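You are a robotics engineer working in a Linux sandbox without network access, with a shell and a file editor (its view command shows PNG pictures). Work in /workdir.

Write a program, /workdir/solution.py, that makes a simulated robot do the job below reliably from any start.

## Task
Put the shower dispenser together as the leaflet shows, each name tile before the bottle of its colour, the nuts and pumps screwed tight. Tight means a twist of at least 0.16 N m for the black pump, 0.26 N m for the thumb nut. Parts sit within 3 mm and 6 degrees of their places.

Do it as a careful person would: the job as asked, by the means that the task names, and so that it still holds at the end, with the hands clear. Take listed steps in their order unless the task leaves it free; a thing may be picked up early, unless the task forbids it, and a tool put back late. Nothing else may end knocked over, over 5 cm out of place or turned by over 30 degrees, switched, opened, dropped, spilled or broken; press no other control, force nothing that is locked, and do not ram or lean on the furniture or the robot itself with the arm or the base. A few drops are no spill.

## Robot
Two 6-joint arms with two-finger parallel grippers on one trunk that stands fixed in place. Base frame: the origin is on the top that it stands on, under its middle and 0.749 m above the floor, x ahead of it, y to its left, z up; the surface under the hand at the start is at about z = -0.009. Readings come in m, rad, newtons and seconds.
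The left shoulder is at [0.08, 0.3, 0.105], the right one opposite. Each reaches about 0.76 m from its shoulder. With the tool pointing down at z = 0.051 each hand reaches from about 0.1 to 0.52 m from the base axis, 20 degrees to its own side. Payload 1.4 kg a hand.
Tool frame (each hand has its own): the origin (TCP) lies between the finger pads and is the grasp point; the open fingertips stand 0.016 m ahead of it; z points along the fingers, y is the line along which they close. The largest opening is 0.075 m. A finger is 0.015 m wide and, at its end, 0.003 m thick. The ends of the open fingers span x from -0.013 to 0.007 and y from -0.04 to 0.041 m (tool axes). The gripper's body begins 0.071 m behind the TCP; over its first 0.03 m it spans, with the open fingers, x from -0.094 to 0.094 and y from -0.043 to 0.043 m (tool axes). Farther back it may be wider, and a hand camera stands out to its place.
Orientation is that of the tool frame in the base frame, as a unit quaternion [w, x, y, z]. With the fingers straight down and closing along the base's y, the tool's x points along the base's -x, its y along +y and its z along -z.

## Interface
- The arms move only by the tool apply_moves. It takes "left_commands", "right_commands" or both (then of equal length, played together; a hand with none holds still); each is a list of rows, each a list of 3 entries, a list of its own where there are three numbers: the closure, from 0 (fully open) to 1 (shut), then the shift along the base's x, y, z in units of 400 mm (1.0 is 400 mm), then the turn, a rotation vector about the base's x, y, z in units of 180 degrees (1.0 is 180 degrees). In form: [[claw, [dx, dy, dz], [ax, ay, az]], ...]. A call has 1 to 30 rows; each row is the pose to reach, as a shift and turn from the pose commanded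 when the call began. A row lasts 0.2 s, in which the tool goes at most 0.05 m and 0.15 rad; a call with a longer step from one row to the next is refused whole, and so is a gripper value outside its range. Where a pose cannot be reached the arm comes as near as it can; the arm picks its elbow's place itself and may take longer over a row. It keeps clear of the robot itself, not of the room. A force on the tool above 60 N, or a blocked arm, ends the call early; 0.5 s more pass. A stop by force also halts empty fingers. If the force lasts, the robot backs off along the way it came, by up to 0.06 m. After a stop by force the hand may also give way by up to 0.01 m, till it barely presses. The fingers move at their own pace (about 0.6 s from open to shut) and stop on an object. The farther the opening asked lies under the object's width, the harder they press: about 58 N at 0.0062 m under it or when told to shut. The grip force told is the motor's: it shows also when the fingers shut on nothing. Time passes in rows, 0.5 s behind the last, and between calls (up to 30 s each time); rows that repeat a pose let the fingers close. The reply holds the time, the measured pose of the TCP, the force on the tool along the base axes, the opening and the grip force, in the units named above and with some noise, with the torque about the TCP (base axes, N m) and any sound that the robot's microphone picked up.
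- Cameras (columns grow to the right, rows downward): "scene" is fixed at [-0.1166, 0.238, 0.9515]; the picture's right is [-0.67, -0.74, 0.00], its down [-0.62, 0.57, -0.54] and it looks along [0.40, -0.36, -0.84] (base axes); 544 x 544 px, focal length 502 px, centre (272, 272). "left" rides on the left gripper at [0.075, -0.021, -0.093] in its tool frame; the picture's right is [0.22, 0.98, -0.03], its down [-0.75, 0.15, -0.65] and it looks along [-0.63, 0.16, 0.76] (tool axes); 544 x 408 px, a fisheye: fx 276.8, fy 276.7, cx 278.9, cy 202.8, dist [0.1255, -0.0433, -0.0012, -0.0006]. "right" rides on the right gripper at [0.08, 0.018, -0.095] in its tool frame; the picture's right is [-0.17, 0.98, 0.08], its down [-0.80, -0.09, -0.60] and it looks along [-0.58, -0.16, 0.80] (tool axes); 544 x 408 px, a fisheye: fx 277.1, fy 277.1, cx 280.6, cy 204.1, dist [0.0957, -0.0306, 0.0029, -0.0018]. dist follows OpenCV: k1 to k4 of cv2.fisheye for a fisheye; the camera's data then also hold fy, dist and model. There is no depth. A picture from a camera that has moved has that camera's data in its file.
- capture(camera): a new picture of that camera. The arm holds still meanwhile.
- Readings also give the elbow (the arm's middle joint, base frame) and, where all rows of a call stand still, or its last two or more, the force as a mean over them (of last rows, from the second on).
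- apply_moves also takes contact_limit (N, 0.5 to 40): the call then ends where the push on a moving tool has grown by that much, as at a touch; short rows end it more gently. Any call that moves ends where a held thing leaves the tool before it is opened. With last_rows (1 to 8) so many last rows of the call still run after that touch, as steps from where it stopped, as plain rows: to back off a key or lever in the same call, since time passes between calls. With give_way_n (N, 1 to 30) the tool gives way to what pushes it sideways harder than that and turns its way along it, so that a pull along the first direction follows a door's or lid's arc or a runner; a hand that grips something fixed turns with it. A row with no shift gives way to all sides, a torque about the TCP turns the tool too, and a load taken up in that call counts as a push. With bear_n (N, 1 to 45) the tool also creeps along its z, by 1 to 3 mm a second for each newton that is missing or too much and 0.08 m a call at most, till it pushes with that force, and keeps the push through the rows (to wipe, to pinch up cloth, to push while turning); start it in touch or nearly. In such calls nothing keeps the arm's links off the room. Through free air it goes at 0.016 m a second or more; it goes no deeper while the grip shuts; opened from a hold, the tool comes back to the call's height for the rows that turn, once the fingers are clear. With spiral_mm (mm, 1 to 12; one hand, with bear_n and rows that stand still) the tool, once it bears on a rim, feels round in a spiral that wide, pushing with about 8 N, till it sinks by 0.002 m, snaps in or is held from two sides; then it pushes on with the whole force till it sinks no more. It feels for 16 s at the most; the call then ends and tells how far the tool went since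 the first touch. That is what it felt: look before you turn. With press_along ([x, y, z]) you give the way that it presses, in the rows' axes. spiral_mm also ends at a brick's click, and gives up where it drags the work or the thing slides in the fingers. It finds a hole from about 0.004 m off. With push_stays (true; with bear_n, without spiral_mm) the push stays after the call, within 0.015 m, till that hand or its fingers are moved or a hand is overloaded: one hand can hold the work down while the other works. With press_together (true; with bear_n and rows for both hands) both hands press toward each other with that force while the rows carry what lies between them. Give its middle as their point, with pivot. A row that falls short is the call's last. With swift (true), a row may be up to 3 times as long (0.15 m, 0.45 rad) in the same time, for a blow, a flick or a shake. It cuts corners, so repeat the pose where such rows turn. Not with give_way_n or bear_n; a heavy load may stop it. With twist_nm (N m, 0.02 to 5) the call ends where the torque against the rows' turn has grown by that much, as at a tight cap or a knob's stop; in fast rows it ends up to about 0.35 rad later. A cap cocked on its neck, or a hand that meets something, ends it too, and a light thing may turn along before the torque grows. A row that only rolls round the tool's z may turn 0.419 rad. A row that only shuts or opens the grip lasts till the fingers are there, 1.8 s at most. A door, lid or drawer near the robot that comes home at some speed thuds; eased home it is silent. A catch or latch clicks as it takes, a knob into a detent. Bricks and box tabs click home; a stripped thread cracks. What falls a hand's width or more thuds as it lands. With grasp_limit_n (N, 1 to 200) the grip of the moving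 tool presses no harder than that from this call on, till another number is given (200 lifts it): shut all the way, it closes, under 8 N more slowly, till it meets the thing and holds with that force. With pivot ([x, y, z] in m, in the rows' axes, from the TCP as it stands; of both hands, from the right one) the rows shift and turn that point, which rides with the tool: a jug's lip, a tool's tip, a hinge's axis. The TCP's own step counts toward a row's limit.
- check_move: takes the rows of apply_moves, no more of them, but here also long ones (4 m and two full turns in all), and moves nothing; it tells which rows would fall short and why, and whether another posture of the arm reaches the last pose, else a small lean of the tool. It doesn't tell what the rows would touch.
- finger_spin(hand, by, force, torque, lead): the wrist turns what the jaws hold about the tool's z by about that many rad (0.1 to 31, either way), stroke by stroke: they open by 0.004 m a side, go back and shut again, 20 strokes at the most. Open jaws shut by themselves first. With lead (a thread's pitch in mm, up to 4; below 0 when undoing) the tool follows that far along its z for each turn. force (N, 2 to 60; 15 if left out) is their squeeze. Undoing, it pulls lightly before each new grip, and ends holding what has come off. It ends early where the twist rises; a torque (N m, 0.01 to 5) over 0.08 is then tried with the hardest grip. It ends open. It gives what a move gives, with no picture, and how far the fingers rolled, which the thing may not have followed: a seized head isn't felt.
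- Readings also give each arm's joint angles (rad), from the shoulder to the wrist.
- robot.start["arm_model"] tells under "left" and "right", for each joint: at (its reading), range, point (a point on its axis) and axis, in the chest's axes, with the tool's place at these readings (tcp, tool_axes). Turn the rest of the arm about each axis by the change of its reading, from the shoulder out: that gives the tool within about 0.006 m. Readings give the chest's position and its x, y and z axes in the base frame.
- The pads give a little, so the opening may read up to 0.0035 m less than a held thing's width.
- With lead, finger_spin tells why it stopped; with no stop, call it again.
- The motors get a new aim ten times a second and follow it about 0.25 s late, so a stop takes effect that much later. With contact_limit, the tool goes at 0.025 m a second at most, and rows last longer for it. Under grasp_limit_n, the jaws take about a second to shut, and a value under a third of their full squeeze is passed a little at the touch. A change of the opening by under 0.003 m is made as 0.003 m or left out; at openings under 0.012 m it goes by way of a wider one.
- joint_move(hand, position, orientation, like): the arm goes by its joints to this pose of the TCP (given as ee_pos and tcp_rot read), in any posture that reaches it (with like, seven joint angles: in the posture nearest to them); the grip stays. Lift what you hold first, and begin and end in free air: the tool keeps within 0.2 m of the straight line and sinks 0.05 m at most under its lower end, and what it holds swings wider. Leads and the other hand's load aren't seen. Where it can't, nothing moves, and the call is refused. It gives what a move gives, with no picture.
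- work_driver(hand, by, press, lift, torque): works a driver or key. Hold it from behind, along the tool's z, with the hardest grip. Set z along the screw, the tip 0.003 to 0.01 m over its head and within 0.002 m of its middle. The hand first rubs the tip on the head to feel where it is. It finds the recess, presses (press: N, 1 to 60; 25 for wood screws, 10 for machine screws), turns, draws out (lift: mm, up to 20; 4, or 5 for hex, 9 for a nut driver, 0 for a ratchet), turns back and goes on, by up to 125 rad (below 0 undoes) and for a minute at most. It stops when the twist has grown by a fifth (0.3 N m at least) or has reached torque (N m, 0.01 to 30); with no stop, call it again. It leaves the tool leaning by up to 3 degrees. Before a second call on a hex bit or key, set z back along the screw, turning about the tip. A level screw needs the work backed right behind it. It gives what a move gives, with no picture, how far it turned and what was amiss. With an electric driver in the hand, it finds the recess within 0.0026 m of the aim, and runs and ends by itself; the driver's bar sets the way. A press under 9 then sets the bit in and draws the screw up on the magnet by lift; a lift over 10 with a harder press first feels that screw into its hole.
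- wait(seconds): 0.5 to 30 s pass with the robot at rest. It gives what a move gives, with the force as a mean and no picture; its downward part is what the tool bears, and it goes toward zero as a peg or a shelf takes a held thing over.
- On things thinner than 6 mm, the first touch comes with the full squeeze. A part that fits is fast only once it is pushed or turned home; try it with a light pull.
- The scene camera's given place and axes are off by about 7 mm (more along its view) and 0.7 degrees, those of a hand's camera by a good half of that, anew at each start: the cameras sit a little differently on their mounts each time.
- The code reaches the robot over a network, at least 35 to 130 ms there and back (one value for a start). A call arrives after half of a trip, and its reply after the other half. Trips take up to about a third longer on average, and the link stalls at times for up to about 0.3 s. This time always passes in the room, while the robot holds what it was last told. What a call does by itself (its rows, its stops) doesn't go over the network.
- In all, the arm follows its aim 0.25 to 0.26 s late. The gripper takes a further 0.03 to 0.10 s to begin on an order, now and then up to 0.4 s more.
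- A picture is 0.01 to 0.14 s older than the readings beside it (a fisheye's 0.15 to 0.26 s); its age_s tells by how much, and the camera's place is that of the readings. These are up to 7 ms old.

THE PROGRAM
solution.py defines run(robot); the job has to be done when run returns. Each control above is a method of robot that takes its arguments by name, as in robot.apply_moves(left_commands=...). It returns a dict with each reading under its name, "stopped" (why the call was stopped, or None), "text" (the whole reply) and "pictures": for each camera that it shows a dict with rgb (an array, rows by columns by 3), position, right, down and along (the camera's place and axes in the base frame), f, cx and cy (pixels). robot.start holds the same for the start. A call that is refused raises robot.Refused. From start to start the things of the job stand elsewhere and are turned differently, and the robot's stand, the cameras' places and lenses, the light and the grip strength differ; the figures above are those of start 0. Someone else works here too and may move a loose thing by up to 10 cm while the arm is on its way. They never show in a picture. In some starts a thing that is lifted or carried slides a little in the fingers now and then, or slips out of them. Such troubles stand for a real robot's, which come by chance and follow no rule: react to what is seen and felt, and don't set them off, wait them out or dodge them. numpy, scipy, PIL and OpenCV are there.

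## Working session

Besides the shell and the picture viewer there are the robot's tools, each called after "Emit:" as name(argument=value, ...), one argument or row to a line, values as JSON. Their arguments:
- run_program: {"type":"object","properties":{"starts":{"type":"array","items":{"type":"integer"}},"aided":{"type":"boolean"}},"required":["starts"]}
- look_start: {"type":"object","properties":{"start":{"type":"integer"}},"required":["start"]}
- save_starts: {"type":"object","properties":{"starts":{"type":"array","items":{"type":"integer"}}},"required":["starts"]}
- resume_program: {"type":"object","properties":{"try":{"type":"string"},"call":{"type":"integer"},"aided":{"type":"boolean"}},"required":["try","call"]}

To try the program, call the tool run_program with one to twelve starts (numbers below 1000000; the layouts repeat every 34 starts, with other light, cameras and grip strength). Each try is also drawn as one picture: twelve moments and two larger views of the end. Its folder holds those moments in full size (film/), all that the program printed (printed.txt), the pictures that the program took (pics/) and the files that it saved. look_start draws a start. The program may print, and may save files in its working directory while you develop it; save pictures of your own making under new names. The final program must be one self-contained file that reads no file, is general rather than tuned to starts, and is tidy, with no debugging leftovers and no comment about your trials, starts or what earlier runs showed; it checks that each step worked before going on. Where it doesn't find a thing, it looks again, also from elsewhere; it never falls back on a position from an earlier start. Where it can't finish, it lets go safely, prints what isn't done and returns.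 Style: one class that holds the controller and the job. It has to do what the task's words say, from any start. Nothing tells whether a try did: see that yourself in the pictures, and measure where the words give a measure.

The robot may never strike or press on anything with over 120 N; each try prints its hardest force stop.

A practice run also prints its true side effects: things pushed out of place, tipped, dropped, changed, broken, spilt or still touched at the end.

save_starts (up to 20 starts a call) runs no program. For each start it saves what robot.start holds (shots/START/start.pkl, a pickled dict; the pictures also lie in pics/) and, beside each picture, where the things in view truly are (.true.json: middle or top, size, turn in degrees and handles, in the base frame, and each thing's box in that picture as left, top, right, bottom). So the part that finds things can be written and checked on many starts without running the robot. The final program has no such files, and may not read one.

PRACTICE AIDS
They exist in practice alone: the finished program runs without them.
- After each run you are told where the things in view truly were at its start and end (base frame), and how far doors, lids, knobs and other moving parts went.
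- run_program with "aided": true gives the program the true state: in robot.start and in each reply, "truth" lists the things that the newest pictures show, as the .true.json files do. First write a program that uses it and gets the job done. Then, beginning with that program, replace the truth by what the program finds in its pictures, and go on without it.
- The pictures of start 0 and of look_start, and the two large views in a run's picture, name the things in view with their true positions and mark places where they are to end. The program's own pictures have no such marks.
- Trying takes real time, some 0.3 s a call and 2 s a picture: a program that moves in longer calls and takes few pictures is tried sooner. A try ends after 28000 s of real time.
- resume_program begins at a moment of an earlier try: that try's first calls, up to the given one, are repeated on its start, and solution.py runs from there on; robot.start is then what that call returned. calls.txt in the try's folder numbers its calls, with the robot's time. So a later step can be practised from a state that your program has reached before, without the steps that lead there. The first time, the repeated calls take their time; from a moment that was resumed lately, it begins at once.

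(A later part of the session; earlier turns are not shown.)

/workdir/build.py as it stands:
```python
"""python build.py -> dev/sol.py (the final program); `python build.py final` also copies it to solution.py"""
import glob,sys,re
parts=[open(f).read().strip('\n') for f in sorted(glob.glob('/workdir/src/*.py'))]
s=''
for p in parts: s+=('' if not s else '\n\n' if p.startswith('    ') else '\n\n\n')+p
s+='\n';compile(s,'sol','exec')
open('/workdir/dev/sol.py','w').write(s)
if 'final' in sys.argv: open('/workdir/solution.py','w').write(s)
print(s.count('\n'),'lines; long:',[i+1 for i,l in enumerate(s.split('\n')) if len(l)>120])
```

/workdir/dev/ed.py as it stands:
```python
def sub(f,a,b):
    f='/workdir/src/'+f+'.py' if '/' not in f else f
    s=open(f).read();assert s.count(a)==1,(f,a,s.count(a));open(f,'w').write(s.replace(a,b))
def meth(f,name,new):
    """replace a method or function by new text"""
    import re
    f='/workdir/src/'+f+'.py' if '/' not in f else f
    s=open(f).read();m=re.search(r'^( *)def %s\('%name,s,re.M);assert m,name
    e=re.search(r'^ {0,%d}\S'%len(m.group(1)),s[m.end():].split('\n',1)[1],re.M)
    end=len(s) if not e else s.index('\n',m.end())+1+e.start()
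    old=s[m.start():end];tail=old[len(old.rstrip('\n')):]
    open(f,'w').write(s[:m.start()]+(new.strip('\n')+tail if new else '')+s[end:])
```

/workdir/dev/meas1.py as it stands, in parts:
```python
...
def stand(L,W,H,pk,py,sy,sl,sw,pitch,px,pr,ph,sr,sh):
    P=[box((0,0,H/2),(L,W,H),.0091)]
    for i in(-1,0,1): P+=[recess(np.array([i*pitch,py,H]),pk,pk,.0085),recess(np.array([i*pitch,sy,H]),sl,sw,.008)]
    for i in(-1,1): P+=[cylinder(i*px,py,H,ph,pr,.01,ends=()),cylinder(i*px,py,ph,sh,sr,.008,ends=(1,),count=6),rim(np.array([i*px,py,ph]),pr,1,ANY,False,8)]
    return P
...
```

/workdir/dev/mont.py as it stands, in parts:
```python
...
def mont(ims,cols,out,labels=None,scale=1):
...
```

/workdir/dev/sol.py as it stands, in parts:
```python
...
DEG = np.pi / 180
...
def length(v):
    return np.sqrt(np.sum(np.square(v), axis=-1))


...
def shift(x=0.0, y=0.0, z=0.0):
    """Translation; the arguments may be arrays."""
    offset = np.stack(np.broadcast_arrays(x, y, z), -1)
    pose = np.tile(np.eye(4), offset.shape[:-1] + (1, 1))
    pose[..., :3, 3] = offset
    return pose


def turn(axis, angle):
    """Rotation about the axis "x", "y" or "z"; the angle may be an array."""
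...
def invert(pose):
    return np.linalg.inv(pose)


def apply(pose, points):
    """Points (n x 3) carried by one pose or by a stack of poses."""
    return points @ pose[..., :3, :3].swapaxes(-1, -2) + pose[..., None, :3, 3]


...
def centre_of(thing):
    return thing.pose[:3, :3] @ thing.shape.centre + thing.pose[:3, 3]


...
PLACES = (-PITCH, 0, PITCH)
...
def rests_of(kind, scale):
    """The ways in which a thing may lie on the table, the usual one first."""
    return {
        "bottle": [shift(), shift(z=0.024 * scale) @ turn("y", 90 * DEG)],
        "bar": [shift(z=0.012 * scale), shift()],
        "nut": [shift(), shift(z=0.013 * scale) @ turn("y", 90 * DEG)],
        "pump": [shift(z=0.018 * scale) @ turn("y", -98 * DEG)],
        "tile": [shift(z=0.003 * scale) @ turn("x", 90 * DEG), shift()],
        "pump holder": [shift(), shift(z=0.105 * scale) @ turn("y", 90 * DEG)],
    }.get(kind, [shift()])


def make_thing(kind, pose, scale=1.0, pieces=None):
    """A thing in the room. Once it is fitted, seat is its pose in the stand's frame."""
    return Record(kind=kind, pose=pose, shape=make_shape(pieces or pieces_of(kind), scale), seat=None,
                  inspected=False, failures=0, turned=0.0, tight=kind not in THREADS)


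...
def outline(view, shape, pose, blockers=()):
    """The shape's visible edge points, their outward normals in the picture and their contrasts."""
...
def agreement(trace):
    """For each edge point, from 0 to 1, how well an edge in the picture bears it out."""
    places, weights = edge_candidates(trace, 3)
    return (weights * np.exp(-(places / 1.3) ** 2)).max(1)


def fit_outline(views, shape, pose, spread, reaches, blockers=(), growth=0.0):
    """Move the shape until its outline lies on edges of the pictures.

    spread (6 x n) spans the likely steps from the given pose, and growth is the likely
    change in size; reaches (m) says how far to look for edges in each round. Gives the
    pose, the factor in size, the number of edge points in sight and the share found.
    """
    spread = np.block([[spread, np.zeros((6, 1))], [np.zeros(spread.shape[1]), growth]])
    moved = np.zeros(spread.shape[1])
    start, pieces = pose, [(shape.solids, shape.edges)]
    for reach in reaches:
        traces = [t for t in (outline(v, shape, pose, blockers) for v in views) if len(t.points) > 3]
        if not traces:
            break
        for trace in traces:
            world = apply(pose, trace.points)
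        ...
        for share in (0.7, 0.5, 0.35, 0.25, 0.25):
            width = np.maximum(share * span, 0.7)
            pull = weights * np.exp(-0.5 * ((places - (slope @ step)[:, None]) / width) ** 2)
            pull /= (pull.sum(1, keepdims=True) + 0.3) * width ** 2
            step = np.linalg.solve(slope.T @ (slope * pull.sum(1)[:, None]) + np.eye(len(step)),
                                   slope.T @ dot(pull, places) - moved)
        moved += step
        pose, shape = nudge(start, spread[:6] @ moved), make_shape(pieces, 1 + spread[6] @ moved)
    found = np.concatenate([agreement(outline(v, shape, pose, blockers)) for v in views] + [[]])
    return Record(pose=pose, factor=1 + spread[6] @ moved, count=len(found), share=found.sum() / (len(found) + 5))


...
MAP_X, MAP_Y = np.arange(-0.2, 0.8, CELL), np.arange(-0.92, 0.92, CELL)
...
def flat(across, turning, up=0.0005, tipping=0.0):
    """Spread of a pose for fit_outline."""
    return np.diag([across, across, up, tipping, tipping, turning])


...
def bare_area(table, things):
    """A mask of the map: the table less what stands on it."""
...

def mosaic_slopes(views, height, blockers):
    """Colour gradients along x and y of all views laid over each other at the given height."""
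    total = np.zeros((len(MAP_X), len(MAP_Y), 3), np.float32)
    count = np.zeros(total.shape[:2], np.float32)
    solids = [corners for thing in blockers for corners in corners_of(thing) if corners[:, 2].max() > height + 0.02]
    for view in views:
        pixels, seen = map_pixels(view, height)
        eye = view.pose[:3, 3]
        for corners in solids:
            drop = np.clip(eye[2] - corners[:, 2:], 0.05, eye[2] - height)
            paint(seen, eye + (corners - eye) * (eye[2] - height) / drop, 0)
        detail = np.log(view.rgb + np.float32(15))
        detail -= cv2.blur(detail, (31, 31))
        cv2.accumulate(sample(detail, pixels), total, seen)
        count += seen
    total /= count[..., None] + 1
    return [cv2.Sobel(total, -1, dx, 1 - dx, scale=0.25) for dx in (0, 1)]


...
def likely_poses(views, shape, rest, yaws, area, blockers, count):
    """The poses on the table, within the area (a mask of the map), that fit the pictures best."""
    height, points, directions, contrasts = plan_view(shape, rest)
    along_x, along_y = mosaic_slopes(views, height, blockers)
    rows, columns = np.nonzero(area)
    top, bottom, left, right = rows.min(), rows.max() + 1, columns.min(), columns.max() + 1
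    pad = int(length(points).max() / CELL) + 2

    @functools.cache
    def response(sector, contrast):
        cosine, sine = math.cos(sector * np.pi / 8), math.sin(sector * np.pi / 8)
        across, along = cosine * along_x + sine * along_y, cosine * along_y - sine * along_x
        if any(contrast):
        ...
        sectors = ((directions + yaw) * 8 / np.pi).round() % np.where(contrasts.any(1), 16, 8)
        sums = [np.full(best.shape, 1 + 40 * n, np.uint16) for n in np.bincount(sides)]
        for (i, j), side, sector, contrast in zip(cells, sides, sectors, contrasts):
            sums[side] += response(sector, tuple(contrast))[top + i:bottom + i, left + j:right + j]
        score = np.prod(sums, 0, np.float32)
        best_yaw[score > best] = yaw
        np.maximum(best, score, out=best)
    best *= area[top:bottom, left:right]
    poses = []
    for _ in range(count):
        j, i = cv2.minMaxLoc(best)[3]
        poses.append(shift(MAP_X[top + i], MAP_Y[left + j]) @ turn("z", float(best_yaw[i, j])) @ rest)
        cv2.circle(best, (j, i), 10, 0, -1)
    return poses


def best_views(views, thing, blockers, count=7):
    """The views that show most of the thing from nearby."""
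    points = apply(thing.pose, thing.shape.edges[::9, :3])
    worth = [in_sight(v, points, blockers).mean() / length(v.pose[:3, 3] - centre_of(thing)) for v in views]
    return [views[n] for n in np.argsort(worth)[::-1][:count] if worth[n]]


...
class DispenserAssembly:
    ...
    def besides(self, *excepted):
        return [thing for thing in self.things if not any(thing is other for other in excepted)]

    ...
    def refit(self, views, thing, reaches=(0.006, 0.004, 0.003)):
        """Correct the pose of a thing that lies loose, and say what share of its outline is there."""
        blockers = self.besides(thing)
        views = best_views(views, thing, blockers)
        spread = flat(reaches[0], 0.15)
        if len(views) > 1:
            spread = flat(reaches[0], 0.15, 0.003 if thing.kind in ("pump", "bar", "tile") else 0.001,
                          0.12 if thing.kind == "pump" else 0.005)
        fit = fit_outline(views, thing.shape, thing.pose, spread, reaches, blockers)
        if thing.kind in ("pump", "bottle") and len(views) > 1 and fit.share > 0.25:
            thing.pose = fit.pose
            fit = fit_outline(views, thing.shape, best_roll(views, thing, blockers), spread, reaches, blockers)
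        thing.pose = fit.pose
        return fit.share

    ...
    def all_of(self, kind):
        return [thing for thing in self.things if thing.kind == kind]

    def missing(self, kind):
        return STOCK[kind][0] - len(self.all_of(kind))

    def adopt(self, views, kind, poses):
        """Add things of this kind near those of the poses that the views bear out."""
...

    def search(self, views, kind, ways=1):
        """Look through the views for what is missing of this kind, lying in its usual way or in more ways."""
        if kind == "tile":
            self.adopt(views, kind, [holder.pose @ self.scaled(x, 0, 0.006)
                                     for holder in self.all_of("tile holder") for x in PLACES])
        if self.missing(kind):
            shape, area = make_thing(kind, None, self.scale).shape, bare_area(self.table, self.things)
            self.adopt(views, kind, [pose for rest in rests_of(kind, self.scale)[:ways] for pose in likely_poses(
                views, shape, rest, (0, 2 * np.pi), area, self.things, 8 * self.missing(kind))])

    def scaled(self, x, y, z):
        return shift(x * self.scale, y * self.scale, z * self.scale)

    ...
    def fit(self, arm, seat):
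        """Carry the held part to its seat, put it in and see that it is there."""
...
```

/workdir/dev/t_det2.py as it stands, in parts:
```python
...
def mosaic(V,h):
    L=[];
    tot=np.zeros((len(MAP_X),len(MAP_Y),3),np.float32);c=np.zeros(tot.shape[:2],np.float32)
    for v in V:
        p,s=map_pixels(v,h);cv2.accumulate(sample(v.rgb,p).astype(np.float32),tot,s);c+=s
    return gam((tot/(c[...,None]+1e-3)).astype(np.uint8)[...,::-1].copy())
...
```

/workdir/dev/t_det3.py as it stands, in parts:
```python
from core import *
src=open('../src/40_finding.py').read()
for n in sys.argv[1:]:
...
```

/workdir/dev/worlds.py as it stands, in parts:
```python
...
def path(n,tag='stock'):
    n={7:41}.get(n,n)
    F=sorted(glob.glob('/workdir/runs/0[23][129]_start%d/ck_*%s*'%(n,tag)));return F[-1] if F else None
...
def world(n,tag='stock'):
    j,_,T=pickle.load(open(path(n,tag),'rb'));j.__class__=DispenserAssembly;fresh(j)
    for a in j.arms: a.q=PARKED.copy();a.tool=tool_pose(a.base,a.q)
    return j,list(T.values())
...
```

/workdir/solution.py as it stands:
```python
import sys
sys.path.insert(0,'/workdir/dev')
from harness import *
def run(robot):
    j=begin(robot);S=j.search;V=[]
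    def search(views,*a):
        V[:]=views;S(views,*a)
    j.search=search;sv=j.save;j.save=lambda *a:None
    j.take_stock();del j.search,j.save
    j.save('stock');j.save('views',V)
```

```bash
cd /workdir/dev && cat > t_pump.py <<'E'
from worlds import *
def toff(j,th,T):
    st=[t for t in T if 'stand' in t['name']][0];W=shift(*st['centre'][:2],0)@turn('z',st['yaw']*DEG)@invert(j.stand.pose)
    c=apply(W,centre_of(th)[None])[0]
    return min((1e3*length(c[:2]-t['centre'][:2]),i) for i,t in enumerate(T) if 'black pump' in t['name'])
def parts(j,V,g):
    B=j.besides(g);vs=best_views(V,g,B);tr=[outline(v,g.shape,g.pose,B) for v in vs]
    a=np.concatenate([agreement(t) for t in tr]);d=np.concatenate([t.contrast.any(1) for t in tr])
    return a[d].sum()/(d.sum()+5),a[~d].sum()/((~d).sum()+5),d.sum(),(~d).sum()
if __name__=='__main__':
  for n in map(int,sys.argv[1:]):
    j,T=world(n,'views');V=j.extra;j.things=[t for t in j.things if t.kind not in('pump',)];t0=time.time()
    shape,area=make_thing('pump',None,j.scale).shape,bare_area(j.table,j.things)
    o=[]
    for r,rest in enumerate([rests_of('pump',j.scale)[0],shift(z=.0245*j.scale)@turn('y',-92*DEG)]):
        for k,p in enumerate(likely_poses(V,shape,rest,(0,2*np.pi),area,j.things,24)):
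            g=make_thing('pump',p,j.scale);s=j.refit(V,g);d,i=toff(j,g,T)
            if s>.3 or d<12: o.append((s,'r%d#%d s%.2f (%.2f %.2f n%d %d) d%.0f/%d'%(r,k,s,*parts(j,V,g),d,i)))
    print(n,'%.0fs'%(time.time()-t0),' | '.join(x for _,x in sorted(o,reverse=True)),flush=True)
E
python t_pump.py 10 25 32 > /tmp/a.txt & python t_pump.py 19 41 20 > /tmp/b.txt; wait; cat /tmp/a.txt /tmp/b.txt
```

```text
10 10s r0#0 s0.72 (0.68 0.77 n316 238) d2/8 | r1#0 s0.70 (0.68 0.77 n314 239) d2/8 | r1#3 s0.53 (0.47 0.60 n321 131) d2/10 | r1#9 s0.35 (0.24 0.49 n297 202) d7/8 | r1#14 s0.34 (0.11 0.60 n240 224) d11/8 | r1#20 s0.33 (0.15 0.66 n334 172) d31/8 | r0#1 s0.32 (0.15 0.41 n156 242) d26/8 | r0#14 s0.32 (0.13 0.58 n340 245) d22/8 | r0#18 s0.30 (0.14 0.38 n128 258) d71/8 | r0#20 s0.18 (0.11 0.27 n310 212) d11/8
25 9s r1#0 s0.62 (0.68 0.51 n327 249) d1/10 | r0#0 s0.61 (0.68 0.51 n329 249) d1/10 | r0#1 s0.56 (0.58 0.52 n341 225) d1/8 | r1#1 s0.56 (0.58 0.52 n341 225) d1/8 | r0#2 s0.36 (0.16 0.44 n147 254) d96/9 | r1#9 s0.33 (0.18 0.45 n188 252) d676/9 | r0#3 s0.31 (0.26 0.34 n147 175) d124/9 | r1#13 s0.30 (0.29 0.26 n292 256) d29/9 | r0#9 s0.18 (0.13 0.24 n339 280) d4/10 | r1#8 s0.16 (0.12 0.22 n315 275) d5/10 | r0#10 s0.16 (0.04 0.38 n355 178) d9/10
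32 9s r1#0 s0.56 (0.40 0.79 n322 203) d1/9 | r0#0 s0.55 (0.40 0.80 n322 202) d2/9 | r1#10 s0.54 (0.54 0.52 n377 198) d2/10 | r0#3 s0.54 (0.54 0.52 n377 198) d2/10 | r0#15 s0.46 (0.48 0.41 n368 209) d3/8 | r0#2 s0.38 (0.16 0.57 n173 190) d44/9 | r1#6 s0.37 (0.08 0.69 n254 204) d36/9 | r0#5 s0.35 (0.25 0.45 n223 211) d29/9 | r1#5 s0.35 (0.31 0.40 n352 206) d3/8 | r0#1 s0.33 (0.19 0.46 n222 240) d8/9 | r1#11 s0.33 (0.12 0.46 n146 203) d56/9 | r1#8 s0.30 (0.27 0.34 n286 233) d85/9 | r1#1 s0.29 (0.16 0.42 n269 196) d6/9
19 8s r1#8 s0.60 (0.60 0.61 n318 245) d1/9 | r0#0 s0.60 (0.59 0.61 n319 244) d1/9 | r1#20 s0.58 (0.61 0.53 n314 260) d0/8 | r1#0 s0.45 (0.35 0.58 n257 171) d6/10 | r0#8 s0.40 (0.25 0.54 n268 268) d12/8 | r1#1 s0.39 (0.24 0.54 n258 228) d13/8 | r0#11 s0.35 (0.27 0.45 n250 176) d5/10
41 8s r0#0 s0.70 (0.67 0.72 n378 257) d1/9 | r1#5 s0.70 (0.67 0.72 n378 257) d1/9 | r0#1 s0.61 (0.60 0.61 n379 235) d0/11 | r1#6 s0.61 (0.60 0.61 n380 235) d0/11 | r1#1 s0.59 (0.47 0.73 n312 248) d1/10 | r0#2 s0.58 (0.43 0.73 n291 246) d11/10 | r1#0 s0.33 (0.19 0.50 n260 187) d53/10 | r0#9 s0.31 (0.18 0.45 n328 240) d22/9 | r1#8 s0.15 (0.13 0.18 n348 192) d11/10
20 10s r0#2 s0.72 (0.73 0.69 n361 279) d2/8 | r1#2 s0.72 (0.73 0.69 n361 279) d2/8 | r1#0 s0.70 (0.68 0.73 n372 161) d2/9 | r0#1 s0.68 (0.68 0.72 n373 161) d2/9 | r1#1 s0.66 (0.69 0.59 n363 205) d2/10 | r0#0 s0.66 (0.69 0.59 n363 205) d2/10 | r0#14 s0.44 (0.27 0.52 n122 229) d56/10 | r1#16 s0.43 (0.28 0.52 n121 229) d57/10 | r0#4 s0.38 (0.32 0.46 n163 71) d560/9 | r1#22 s0.34 (0.25 0.37 n309 280) d368/10 | r0#10 s0.33 (0.23 0.48 n353 212) d26/9 | r1#15 s0.33 (0.23 0.57 n330 116) d31/9 | r1#3 s0.32 (0.25 0.40 n188 95) d569/9 | r0#6 s0.31 (0.19 0.39 n147 193) d32/10 | r1#4 s0.31 (0.26 0.34 n201 149) d65/9 | r1#23 s0.22 (0.21 0.22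 n379 209) d10/8 | r1#6 s0.21 (0.14 0.29 n283 230) d5/10 | r0#12 s0.19 (0.16 0.23 n368 210) d11/8
```

```bash
cd /workdir/dev && python - <<'E'
from ed import *
sub('40_finding','''def mosaic_slopes(views, height, blockers):
    """Colour gradients along x and y of all views laid over each other at the given height."""''','''def mosaic(views, height, blockers):
    """The detail of all views, laid over each other on the table map raised to the given height."""''')
sub('40_finding','''    total /= count[..., None] + 1
    return [cv2.Sobel(total, -1, dx, 1 - dx, scale=0.25) for dx in (0, 1)]
''','''    return total / (count[..., None] + 1)


def peaks_of(scores, count):
    """Rows and columns of the highest scores that lie apart."""
    for _ in range(count):
        cell = cv2.minMaxLoc(scores)[3]
        cv2.circle(scores, cell, 10, 0, -1)
        yield cell[::-1]
''')
sub('40_finding','''    along_x, along_y = mosaic_slopes(views, height, blockers)
''','''    detail = mosaic(views, height, blockers)
    along_x, along_y = (cv2.Sobel(detail, -1, dx, 1 - dx, scale=0.25) for dx in (0, 1))
''')
sub('40_finding','''    poses = []
    for _ in range(count):
        j, i = cv2.minMaxLoc(best)[3]
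        poses.append(shift(MAP_X[top + i], MAP_Y[left + j]) @ turn("z", float(best_yaw[i, j])) @ rest)
        cv2.circle(best, (j, i), 10, 0, -1)
    return poses
''','''    return [shift(MAP_X[top + i], MAP_Y[left + j]) @ turn("z", float(best_yaw[i, j])) @ rest
            for i, j in peaks_of(best, count)]


def poses_by_darkness(views, shape, rest, yaws, area, blockers, count):
    """The like for a black thing: its first solid lies on one of the darkest spots, and all turns are tried."""
    darkness = -cv2.GaussianBlur(mosaic(views, rest[2, 3], blockers).max(-1), (0, 0), 3) * area
    for i, j in peaks_of(darkness, count):
        poses = shift(MAP_X[i], MAP_Y[j]) @ turn("z", np.arange(*yaws, 0.26)) @ rest @ shift(*-shape.solids[0, :3])
        near = best_views(views, Record(shape=shape, pose=poses[0]), blockers, 5)
        yield max((fit_outline(near, shape, pose, flat(0.004, 0.15, 0.003, 0.1), (0.008, 0.005), blockers)
                   for pose in poses), key=lambda fit: fit.share).pose
''')
E
cd .. && python build.py && cd dev && cat > t_pump2.py <<'E'
from t_pump import *
ims=[];L=[]
for n in map(int,sys.argv[1:]):
    j,T=world(n,'views');V=j.extra;j.things=[t for t in j.things if t.kind not in('pump','nut')];t0=time.time()
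    area=bare_area(j.table,j.things);d=-cv2.GaussianBlur(mosaic(V,.02,j.things).max(-1),(0,0),3)*area
    ims.append(cv2.cvtColor(np.clip(d[::-1,::-1]*400,0,255).astype(np.uint8)[50:450,100:-100]+20*area[::-1,::-1][50:450,100:-100]*0,cv2.COLOR_GRAY2BGR));L.append(str(n))
    st=[t for t in T if 'stand' in t['name']][0];W=shift(*st['centre'][:2],0)@turn('z',st['yaw']*DEG)@invert(j.stand.pose);d0=d.copy()
    print(n,' '.join('%.2f:%.0f/%d'%(d0[i,k],*min((1e3*length(apply(W,np.array([[MAP_X[i],MAP_Y[k],0]]))[0,:2]-t['centre'][:2]),m) for m,t in enumerate(T) if 'black pump' in t['name'])) for i,k in peaks_of(d,10)),'%.1fs'%(time.time()-t0))
mont(ims[:6],3,'/workdir/v/a.jpg',L[:6],.7)
E
python t_pump2.py 10 25 32 19 41 20 18 27 28 31 13 14 15 16 17 21 22 23 24 26 29 30 33 43
```

```text
1753 lines; long: []
10 0.50:29/9 0.49:29/8 0.44:855/9 0.41:61/8 0.41:32/8 0.40:28/9 0.37:63/9 0.35:237/10 0.32:44/9 0.30:866/9 0.9s
25 0.54:25/9 0.52:23/9 0.46:28/10 0.45:38/9 0.43:149/9 0.40:106/9 0.40:42/9 0.40:61/10 0.38:128/9 0.38:87/9 0.9s
32 0.52:29/8 0.52:365/8 0.47:30/10 0.40:62/10 0.39:31/9 0.38:40/10 0.36:31/10 0.36:63/8 0.35:366/10 0.32:66/9 0.9s
19 0.47:32/9 0.40:32/8 0.40:795/9 0.38:37/10 0.37:197/10 0.36:29/9 0.35:62/9 0.31:34/8 0.29:67/10 0.28:64/8 0.8s
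41 0.51:29/9 0.45:57/9 0.43:30/11 0.39:62/10 0.37:446/10 0.37:286/10 0.35:77/10 0.32:998/10 0.32:24/9 0.32:46/10 0.7s
20 0.51:31/10 0.49:58/10 0.49:56/8 0.48:26/8 0.46:999/9 0.45:412/10 0.40:24/10 0.36:26/9 0.34:46/8 0.30:401/10 0.7s
18 0.60:168/10 0.56:29/10 0.51:155/10 0.48:35/9 0.48:30/8 0.47:56/10 0.46:162/9 0.46:202/9 0.44:18/10 0.44:64/9 0.8s
27 0.54:30/10 0.51:30/8 0.51:362/8 0.49:57/8 0.49:61/9 0.43:26/9 0.38:39/8 0.36:17/10 0.33:59/10 0.31:249/8 0.8s
28 0.59:33/8 0.50:59/8 0.47:55/10 0.45:29/10 0.39:27/9 0.36:26/9 0.35:95/9 0.34:78/9 0.32:46/9 0.30:18/10 0.8s
31 0.49:36/10 0.49:33/8 0.48:35/9 0.44:36/9 0.42:64/9 0.41:64/8 0.35:36/8 0.34:27/10 0.32:66/10 0.27:684/8 0.7s
13 0.56:31/10 0.53:29/9 0.51:31/11 0.50:52/9 0.49:20/10 0.48:53/10 0.46:61/11 0.45:20/9 0.36:342/9 0.33:224/9 0.8s
14 0.63:27/8 0.58:32/10 0.52:28/9 0.45:165/9 0.43:55/9 0.40:58/10 0.39:866/10 0.39:335/8 0.37:8/9 0.36:200/10 0.7s
15 0.50:37/9 0.45:33/9 0.42:59/0 0.40:34/8 0.38:31/8 0.36:62/9 0.35:30/0 0.33:67/8 0.30:219/9 0.28:157/9 0.7s
16 0.43:29/8 0.42:407/10 0.39:831/10 0.32:887/10 0.32:28/9 0.31:412/9 0.30:220/10 0.30:844/10 0.29:515/10 0.29:129/8 0.7s
17 0.60:31/9 0.58:53/8 0.58:24/8 0.44:84/10 0.43:28/10 0.37:16/10 0.37:50/10 0.37:57/9 0.36:170/9 0.36:326/8 0.8s
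21 0.55:30/9 0.49:825/8 0.47:25/8 0.41:54/9 0.38:31/10 0.36:53/8 0.35:24/9 0.33:144/9 0.28:26/8 0.28:697/10 0.7s
22 0.58:31/1 0.50:25/9 0.43:20/1 0.43:51/1 0.38:46/9 0.33:32/10 0.29:622/10 0.27:162/1 0.26:775/10 0.25:144/1 0.8s
23 0.63:34/10 0.61:28/12 0.56:33/11 0.49:33/12 0.49:222/11 0.48:56/12 0.47:62/10 0.41:27/11 0.39:58/11 0.38:167/10 0.8s
24 0.58:33/10 0.52:30/9 0.50:38/8 0.44:67/10 0.41:67/8 0.41:477/10 0.39:60/9 0.38:154/9 0.36:354/10 0.34:30/9 0.7s
26 0.59:27/11 0.49:32/10 0.42:30/11 0.42:55/10 0.42:25/12 0.41:48/11 0.37:454/11 0.37:163/11 0.35:29/10 0.34:411/11 0.8s
29 0.45:26/8 0.45:35/9 0.42:347/8 0.41:957/8 0.39:31/10 0.38:339/8 0.37:61/8 0.37:30/9 0.37:96/8 0.35:356/8 0.8s
30 0.44:31/9 0.44:28/10 0.43:188/10 0.39:38/8 0.38:98/9 0.37:1136/10 0.37:37/10 0.35:30/8 0.33:65/8 0.30:134/10 0.8s
33 0.54:31/9 0.49:26/8 0.48:24/10 0.42:802/8 0.41:60/10 0.41:65/9 0.38:44/9 0.38:58/8 0.32:37/10 0.32:321/8 0.7s
43 0.51:26/11 0.47:29/10 0.44:30/9 0.44:539/9 0.39:58/11 0.37:58/10 0.36:60/9 0.32:108/10 0.28:117/10 0.28:30/10 0.8s
```

View /workdir/v/a.jpg

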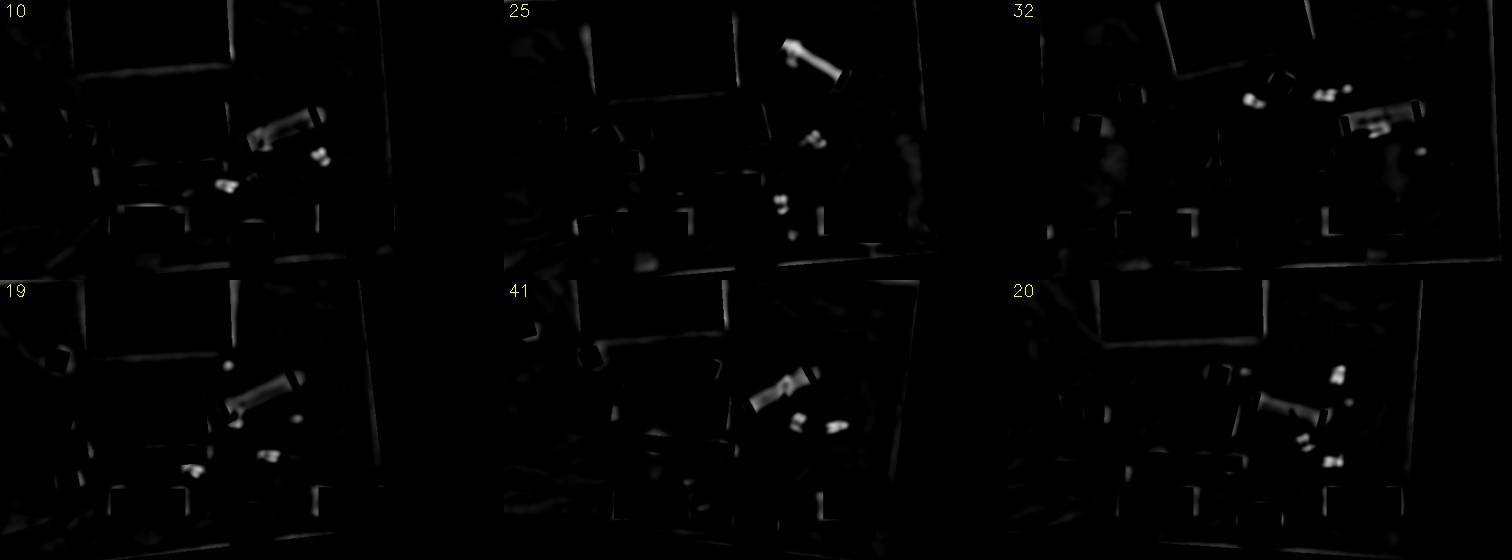

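```bash
cd /workdir/dev && python - <<'E'
from ed import *
sub('40_finding','''def mosaic(views, height, blockers):
    """The detail of all views, laid over each other on the table map raised to the given height."""''','''def mosaic(views, height, blockers, span=31):
    """All views, less their mean over the span (px), laid over each other on the table map at the given height."""''')
sub('40_finding','cv2.blur(detail, (31, 31))','cv2.blur(detail, (span, span))')
sub('40_finding','mosaic(views, rest[2, 3], blockers)','mosaic(views, rest[2, 3], blockers, 201)')
sub('/workdir/dev/t_pump2.py','mosaic(V,.02,j.things)','mosaic(V,.02,j.things,201)')
sub('/workdir/dev/t_pump2.py','*400,','*150,')
E
cd .. && python build.py && cd dev && python t_pump2.py 10 25 32 19 41 20 18 27 28 31 13 14 15 16 17 21 22 23 24 26 29 30 33 43
```

```text
1753 lines; long: []
10 0.92:26/10 0.86:36/10 0.74:56/10 0.73:31/9 0.71:438/10 0.71:262/9 0.69:46/10 0.68:417/10 0.66:397/10 0.65:31/8 0.8s
25 1.24:24/9 1.09:32/9 0.94:36/9 0.88:44/9 0.85:12/9 0.74:64/9 0.74:35/9 0.68:55/9 0.68:148/9 0.68:108/9 0.8s
32 0.99:365/8 0.84:60/9 0.78:32/9 0.70:30/8 0.69:349/10 0.69:32/9 0.68:366/10 0.68:144/9 0.66:474/8 0.63:125/9 0.7s
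19 0.93:67/10 0.81:32/8 0.79:70/10 0.77:39/10 0.66:84/10 0.62:34/9 0.60:239/8 0.57:87/10 0.56:29/10 0.54:61/8 0.7s
41 1.02:56/10 0.98:29/10 0.97:38/10 0.84:449/10 0.84:49/10 0.75:430/10 0.73:78/10 0.72:440/10 0.71:90/11 0.70:66/10 0.7s
20 1.07:415/10 0.87:403/10 0.77:32/10 0.76:396/10 0.67:57/10 0.67:28/8 0.65:365/10 0.64:56/8 0.62:142/9 0.62:26/9 0.7s
18 0.76:35/9 0.68:168/10 0.66:27/10 0.63:155/10 0.62:30/8 0.60:64/9 0.59:54/10 0.57:143/10 0.52:104/9 0.52:132/9 0.7s
27 0.98:357/8 0.86:364/8 0.76:338/8 0.71:31/10 0.69:61/9 0.68:87/8 0.67:26/9 0.67:33/8 0.66:320/8 0.65:301/8 0.7s
28 0.81:26/9 0.70:34/9 0.68:32/8 0.67:81/9 0.61:29/10 0.58:53/10 0.56:57/8 0.53:253/9 0.50:63/9 0.49:95/9 0.7s
31 0.73:35/9 0.69:36/10 0.66:32/8 0.58:37/9 0.58:55/9 0.49:36/8 0.47:27/10 0.47:81/10 0.45:63/8 0.45:68/9 0.8s
13 0.81:29/9 0.79:32/10 0.75:342/9 0.71:50/9 0.71:51/10 0.66:31/11 0.65:320/9 0.65:22/10 0.64:300/9 0.62:281/9 0.8s
14 0.73:165/9 0.68:29/9 0.65:30/8 0.63:148/9 0.61:32/10 0.54:181/9 0.52:54/9 0.51:380/8 0.50:142/9 0.49:318/8 0.7s
15 0.67:38/9 0.60:33/9 0.58:227/9 0.57:58/0 0.57:98/8 0.55:207/9 0.55:30/8 0.51:71/8 0.51:188/9 0.50:35/8 0.7s
16 1.01:403/10 0.82:16/9 0.82:411/10 0.73:384/10 0.72:30/9 0.66:834/10 0.65:11/9 0.63:362/10 0.63:27/10 0.62:29/8 0.7s
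17 0.82:28/10 0.80:24/8 0.73:50/8 0.68:16/10 0.60:43/10 0.57:31/9 0.52:325/8 0.50:322/8 0.50:172/8 0.46:333/8 0.7s
21 0.64:25/8 0.62:167/10 0.62:506/10 0.61:825/8 0.59:506/10 0.57:31/10 0.57:448/8 0.54:30/9 0.54:503/10 0.53:510/10 0.7s
22 0.70:25/9 0.70:31/1 0.56:31/10 0.54:20/1 0.51:51/1 0.49:46/9 0.48:159/1 0.44:158/1 0.40:58/10 0.40:149/1 0.7s
23 0.78:34/10 0.76:447/11 0.72:30/12 0.69:460/11 0.65:32/11 0.62:140/10 0.56:56/12 0.56:58/10 0.55:435/11 0.54:311/11 0.7s
24 0.82:470/10 0.76:33/10 0.71:484/10 0.64:39/8 0.61:458/10 0.60:67/10 0.57:65/8 0.56:225/10 0.52:350/10 0.51:30/9 0.7s
26 0.82:449/11 0.74:28/11 0.69:461/11 0.60:32/10 0.56:25/12 0.55:435/11 0.51:167/11 0.51:418/11 0.50:48/11 0.48:476/11 0.7s
29 0.92:339/8 0.86:347/8 0.72:327/8 0.71:33/8 0.66:356/8 0.66:88/8 0.63:61/8 0.58:260/8 0.58:31/9 0.57:306/8 0.7s
30 0.84:185/10 0.81:37/9 0.78:43/10 0.67:101/9 0.66:54/9 0.66:34/8 0.64:447/10 0.64:231/8 0.63:25/10 0.61:418/10 0.7s
33 0.75:296/9 0.73:27/8 0.73:33/9 0.68:276/9 0.63:145/10 0.62:254/9 0.61:299/9 0.60:161/10 0.59:28/10 0.58:313/9 0.7s
43 0.88:539/9 0.81:29/11 0.74:31/9 0.61:31/10 0.55:56/11 0.55:57/9 0.55:520/9 0.53:187/9 0.51:108/10 0.50:58/10 0.7s
```

View /workdir/v/a.jpg

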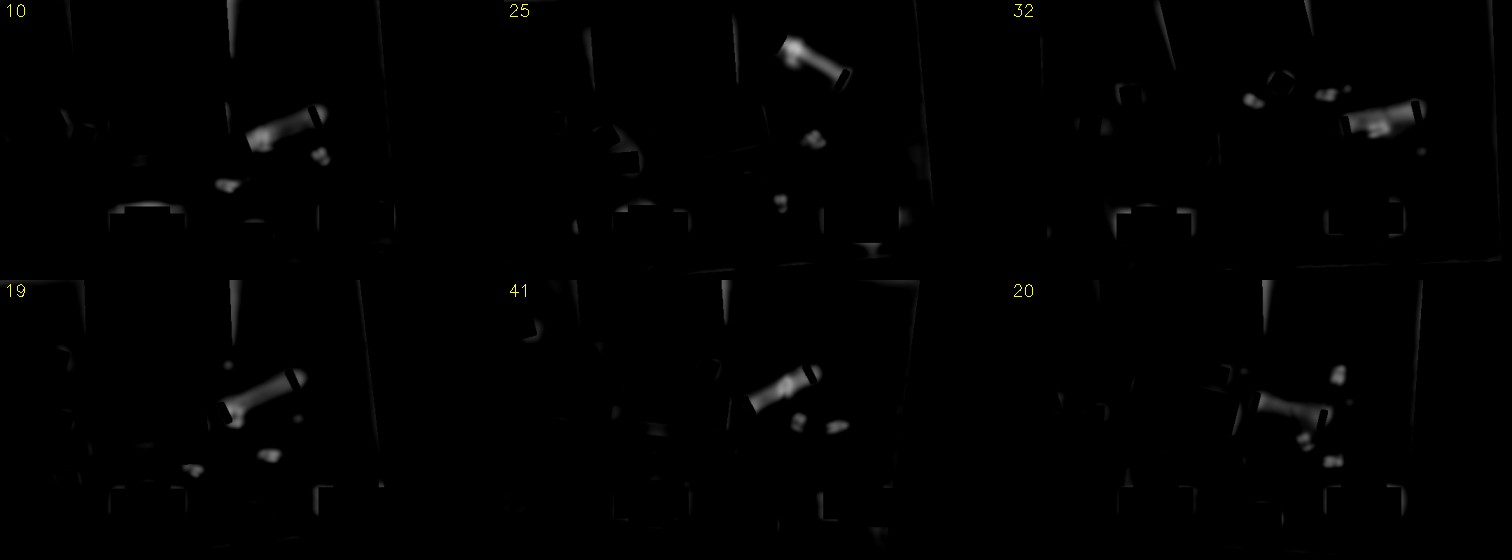

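```bash
cd /workdir/dev && python - <<'E'
from ed import *
sub('40_finding','''def mosaic(views, height, blockers, span=31):
    """All views, less their mean over the span (px), laid over each other on the table map at the given height."""''','''def mosaic(views, height, blockers):
    """The detail of all views, laid over each other on the table map raised to the given height."""''')
sub('40_finding','cv2.blur(detail, (span, span))','cv2.blur(detail, (31, 31))')
sub('40_finding','mosaic(views, rest[2, 3], blockers, 201)','mosaic(views, rest[2, 3], blockers)')
E
cd .. && python build.py && cd dev && cat > t_pump3.py <<'E'
from t_pump import *
for n in map(int,sys.argv[1:]):
    j,T=world(n,'views');V=j.extra;j.things=[t for t in j.things if t.kind not in('pump',)];t0=time.time()
    shape,area=make_thing('pump',None,j.scale).shape,bare_area(j.table,j.things)
    o=[]
    for k,p in enumerate(poses_by_darkness(V,shape,shift(z=.02*j.scale)@turn('y',-95*DEG),(0,2*np.pi),area,j.things,10)):
            g=make_thing('pump',p,j.scale);s=j.refit(V,g);d,i=toff(j,g,T)
            if s>.36 or d<6: o.append((s,'#%d s%.2f(%.2f) d%.0f/%d'%(k,s,parts(j,V,g)[0],d,i)))
    print(n,'%.0fs'%(time.time()-t0),' | '.join(x for _,x in sorted(o,reverse=True)),flush=True)
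E
python t_pump3.py 10 25 32 19 41 20 18 27 28 31 13 14 > /tmp/a.txt & python t_pump3.py 15 16 17 21 22 23 24 26 29 30 33 43 > /tmp/b.txt; wait; cat /tmp/a.txt /tmp/b.txt
```

```text
1753 lines; long: []
10 9s #1 s0.73(0.68) d2/8 | #4 s0.73(0.68) d2/8 | #9 s0.62(0.61) d1/9 | #0 s0.62(0.61) d1/9
25 8s #2 s0.61(0.68) d1/10 | #1 s0.42(0.45) d1/9
32 9s #2 s0.54(0.54) d2/10 | #5 s0.51(0.53) d3/10 | #1 s0.46(0.48) d3/8 | #8 s0.42(0.23) d30/9 | #9 s0.41(0.24) d4/9 | #0 s0.37(0.36) d343/8 | #4 s0.29(0.21) d2/9
19 9s #4 s0.61(0.59) d1/9 | #0 s0.60(0.59) d1/9 | #2 s0.58(0.62) d0/8 | #8 s0.58(0.61) d0/8 | #3 s0.40(0.30) d10/10
41 8s #0 s0.70(0.67) d1/9 | #2 s0.61(0.60) d0/11 | #8 s0.45(0.30) d16/9
20 9s #3 s0.72(0.73) d2/8 | #7 s0.68(0.68) d2/9 | #0 s0.66(0.68) d2/10 | #2 s0.41(0.26) d25/8 | #6 s0.32(0.27) d3/10
18 9s #1 s0.66(0.76) d4/10 | #4 s0.60(0.65) d1/8 | #3 s0.57(0.59) d5/9 | #6 s0.39(0.36) d3/10
27 9s #5 s0.72(0.69) d3/9 | #1 s0.70(0.68) d2/8 | #6 s0.70(0.69) d2/8 | #0 s0.64(0.66) d3/10 | #4 s0.51(0.35) d11/8 | #8 s0.38(0.35) d230/8 | #9 s0.29(0.22) d4/9
28 8s #0 s0.71(0.71) d4/8 | #4 s0.69(0.71) d4/9 | #5 s0.68(0.71) d4/9 | #3 s0.67(0.66) d3/10 | #8 s0.38(0.22) d17/9
31 8s #2 s0.71(0.70) d2/8 | #6 s0.70(0.71) d2/8 | #7 s0.69(0.69) d3/10 | #0 s0.69(0.70) d2/10 | #3 s0.64(0.64) d3/9 | #1 s0.63(0.64) d3/9
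13 9s #0 s0.68(0.67) d0/10 | #2 s0.66(0.65) d3/11 | #1 s0.66(0.62) d1/9 | #7 s0.63(0.57) d7/9 | #4 s0.44(0.26) d17/10 | #8 s0.39(0.21) d334/9
14 8s #2 s0.66(0.67) d1/9 | #1 s0.60(0.70) d2/10 | #0 s0.55(0.52) d1/8 | #7 s0.49(0.19) d357/8 | #3 s0.37(0.43) d185/9
15 9s #5 s0.73(0.74) d1/0 | #4 s0.69(0.70) d0/8 | #3 s0.69(0.70) d0/8 | #0 s0.65(0.68) d1/9 | #1 s0.64(0.67) d1/9
16 8s #9 s0.64(0.60) d1/10 | #3 s0.62(0.61) d1/9 | #0 s0.60(0.61) d1/8 | #6 s0.37(0.23) d21/9
17 10s #2 s0.65(0.69) d1/8 | #9 s0.65(0.68) d1/8 | #0 s0.64(0.73) d1/9 | #3 s0.59(0.62) d1/10 | #7 s0.42(0.20) d341/8 | #8 s0.39(0.31) d159/8 | #4 s0.39(0.26) d49/10
21 10s #2 s0.69(0.66) d2/8 | #4 s0.65(0.62) d2/9 | #0 s0.65(0.62) d2/9 | #8 s0.64(0.61) d1/8 | #5 s0.59(0.55) d2/10 | #9 s0.42(0.28) d702/10
22 9s #0 s0.64(0.61) d3/1 | #5 s0.58(0.58) d1/10 | #1 s0.58(0.55) d1/9 | #2 s0.51(0.56) d4/1 | #4 s0.37(0.23) d21/9
23 10s #0 s0.71(0.77) d3/10 | #6 s0.65(0.66) d1/11 | #2 s0.65(0.66) d1/11 | #3 s0.64(0.66) d1/12 | #1 s0.64(0.66) d1/12
24 10s #0 s0.68(0.65) d1/10 | #2 s0.64(0.62) d2/8 | #9 s0.64(0.62) d2/8 | #8 s0.61(0.64) d2/9 | #1 s0.61(0.64) d2/9 | #7 s0.37(0.15) d371/10
26 8s #1 s0.73(0.79) d0/10 | #8 s0.72(0.79) d0/10 | #2 s0.72(0.68) d1/11 | #0 s0.72(0.68) d1/11 | #5 s0.68(0.81) d1/12 | #9 s0.44(0.19) d417/11
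29 8s #1 s0.69(0.64) d2/9 | #5 s0.68(0.64) d2/9 | #0 s0.67(0.66) d2/8 | #4 s0.52(0.52) d3/10 | #9 s0.41(0.19) d28/8
30 7s #7 s0.66(0.65) d2/8 | #3 s0.66(0.64) d2/8 | #1 s0.60(0.53) d2/10 | #0 s0.60(0.55) d1/9
33 8s #9 s0.71(0.70) d2/10 | #2 s0.70(0.69) d2/10 | #0 s0.64(0.61) d2/9 | #1 s0.63(0.61) d1/8 | #7 s0.38(0.20) d24/8
43 8s #1 s0.71(0.69) d1/10 | #8 s0.71(0.68) d1/10 | #0 s0.65(0.65) d0/11 | #2 s0.63(0.63) d1/9 | #7 s0.36(0.43) d103/10 | #3 s0.36(0.24) d534/9
```

```bash
cd /workdir/dev && python - <<'E'
from ed import *
sub('30_vision','''    found = np.concatenate([agreement(outline(v, shape, pose, blockers)) for v in views] + [[]])
    return Record(pose=pose, factor=1 + spread[6] @ moved, count=len(found), share=found.sum() / (len(found) + 5))''',
'''    traces = [outline(view, shape, pose, blockers) for view in views]
    found, marked = np.hstack([(agreement(trace), trace.contrast.any(1)) for trace in traces] + [([], [])])
    return Record(pose=pose, factor=1 + spread[6] @ moved, count=len(found), share=found.sum() / (len(found) + 5),
                  marked_share=found @ marked / (marked.sum() + 5))''')
sub('30_vision','''    change in size; reaches (m) says how far to look for edges in each round. Gives the
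    pose, the factor in size, the number of edge points in sight and the share found.
''','''    change in size; reaches (m) says how far to look for edges in each round. Gives the
    pose, the factor in size, the number of edge points in sight, and the share found of
    all of them and of those whose contrast is known.
''')
sub('60_seeing','''        thing.pose = fit.pose
        return fit.share
''','''        thing.pose = fit.pose
        return min(fit.share, fit.marked_share) if thing.kind == "pump" and len(views) > 1 else fit.share
''')
meth('60_seeing','search','''
    def search(self, views, kind, ways=1):
        """Look through the views for what is missing of this kind, lying in its usual way or in more ways."""
        if kind == "tile":
            self.adopt(views, kind, [holder.pose @ self.scaled(x, 0, 0.006)
                                     for holder in self.all_of("tile holder") for x in PLACES])
        if self.missing(kind):
            shape, area = make_thing(kind, None, self.scale).shape, bare_area(self.table, self.things)
            finders = [(likely_poses, 8 * self.missing(kind))] + [(poses_by_darkness, 8)] * (kind == "pump")
            self.adopt(views, kind, [pose for rest in rests_of(kind, self.scale)[:ways] for finder, count in finders
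                                     for pose in finder(views, shape, rest, (0, 2 * np.pi), area, self.things, count)])
''')
sub('25_parts','''"pump": [shift(z=0.018 * scale) @ turn("y", -98 * DEG)],''','''"pump": [shift(z=0.018 * scale) @ turn("y", -98 * DEG), shift(z=0.024 * scale) @ turn("y", -92 * DEG)],''')
E
cd .. && python build.py && cd dev && cat > t_pump4.py <<'E'
from t_pump import *
for n in map(int,sys.argv[1:]):
    j,T=world(n,'views');V=j.extra;j.things=[t for t in j.things if t.kind not in('pump','nut')];t0=time.time();o='%d'%n
    for W,w in((V[:-16],1),(V,2)):
        for g in j.all_of('pump'): j.refit(V,g,(.008,.004,.003))
        j.search(W,'pump',w);j.search(W,'nut',w)
        o+=' | '+' '.join('d%.0f/%d'%toff(j,g,T) for g in j.all_of('pump'))
    print(o,['%.2f'%j.refit(V,g) for g in j.all_of('pump')],'nuts',len(j.all_of('nut')),'%.0fs'%(time.time()-t0),flush=True)
    j.extra=None;pickle.dump((j,0,{i:t for i,t in enumerate(T)}),open(path(n,'views').replace('views','stockz'),'wb'))
E
python t_pump4.py 10 25 32 19 41 20 18 27 28 31 13 14 > /tmp/a.txt & python t_pump4.py 15 16 17 21 22 23 24 26 29 30 33 43 > /tmp/b.txt; wait; cat /tmp/a.txt /tmp/b.txt
```

```text
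1757 lines; long: []
10 | d2/8 d1/9 | d2/8 d1/9 d2/10 ['0.68', '0.61', '0.46'] nuts 2 32s
25 | d1/10 d1/8 d10/9 | d0/10 d1/8 d2/9 ['0.61', '0.56', '0.44'] nuts 2 15s
32 | d5/10 d2/8 d2/9 | d2/10 d3/8 d1/9 ['0.54', '0.46', '0.40'] nuts 2 15s
19 | d0/8 d1/9 d6/10 | d0/8 d1/9 d3/10 ['0.58', '0.57', '0.35'] nuts 2 14s
41 | d2/9 d0/11 d1/10 | d1/9 d0/11 d1/10 ['0.68', '0.60', '0.47'] nuts 2 15s
20 | d2/10 d2/8 d2/9 | d2/10 d2/8 d2/9 ['0.66', '0.72', '0.68'] nuts 2 15s
18 | d4/10 d3/9 d1/8 | d3/10 d3/9 d1/8 ['0.65', '0.59', '0.61'] nuts 2 13s
27 | d4/9 d2/8 d3/10 | d3/9 d2/8 d3/10 ['0.68', '0.68', '0.64'] nuts 2 16s
28 | d4/8 d3/10 d4/9 | d4/8 d3/10 d4/9 ['0.70', '0.66', '0.69'] nuts 2 16s
31 | d2/8 d2/10 d3/9 | d2/8 d2/10 d3/9 ['0.70', '0.69', '0.64'] nuts 2 17s
13 | d1/10 d2/9 d3/11 | d0/10 d1/9 d3/11 ['0.68', '0.62', '0.65'] nuts 2 17s
14 | d1/9 d1/8 d2/10 | d1/9 d1/8 d2/10 ['0.68', '0.60', '0.60'] nuts 2 15s
15 | d1/0 d0/8 d1/9 | d1/0 d0/8 d1/9 ['0.74', '0.70', '0.65'] nuts 2 15s
16 | d1/8 d1/10 d1/9 | d1/8 d1/10 d1/9 ['0.60', '0.60', '0.61'] nuts 2 14s
17 | d2/10 d0/8 d1/9 | d1/10 d0/8 d1/9 ['0.62', '0.65', '0.63'] nuts 2 16s
21 | d2/8 d2/9 d2/10 | d2/8 d2/9 d2/10 ['0.66', '0.60', '0.55'] nuts 2 17s
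22 | d3/1 d1/9 d0/10 | d3/1 d2/9 d1/10 ['0.61', '0.51', '0.58'] nuts 2 14s
23 | d3/10 d1/11 d1/12 | d3/10 d1/11 d1/12 ['0.71', '0.65', '0.64'] nuts 2 17s
24 | d1/10 d1/8 d2/9 | d1/10 d2/8 d2/9 ['0.67', '0.63', '0.61'] nuts 2 16s
26 | d0/10 d2/11 d1/12 | d0/10 d1/11 d1/12 ['0.73', '0.68', '0.68'] nuts 2 15s
29 | d2/8 d3/9 d3/10 | d2/8 d2/9 d3/10 ['0.66', '0.65', '0.53'] nuts 2 18s
30 | d3/8 d1/9 d2/10 | d2/8 d1/9 d2/10 ['0.65', '0.64', '0.56'] nuts 2 16s
33 | d2/10 d1/8 d2/9 | d2/10 d1/8 d2/9 ['0.69', '0.61', '0.61'] nuts 2 16s
43 | d0/10 d1/9 d0/11 | d0/10 d1/9 d0/11 ['0.68', '0.61', '0.61'] nuts 2 15s
```

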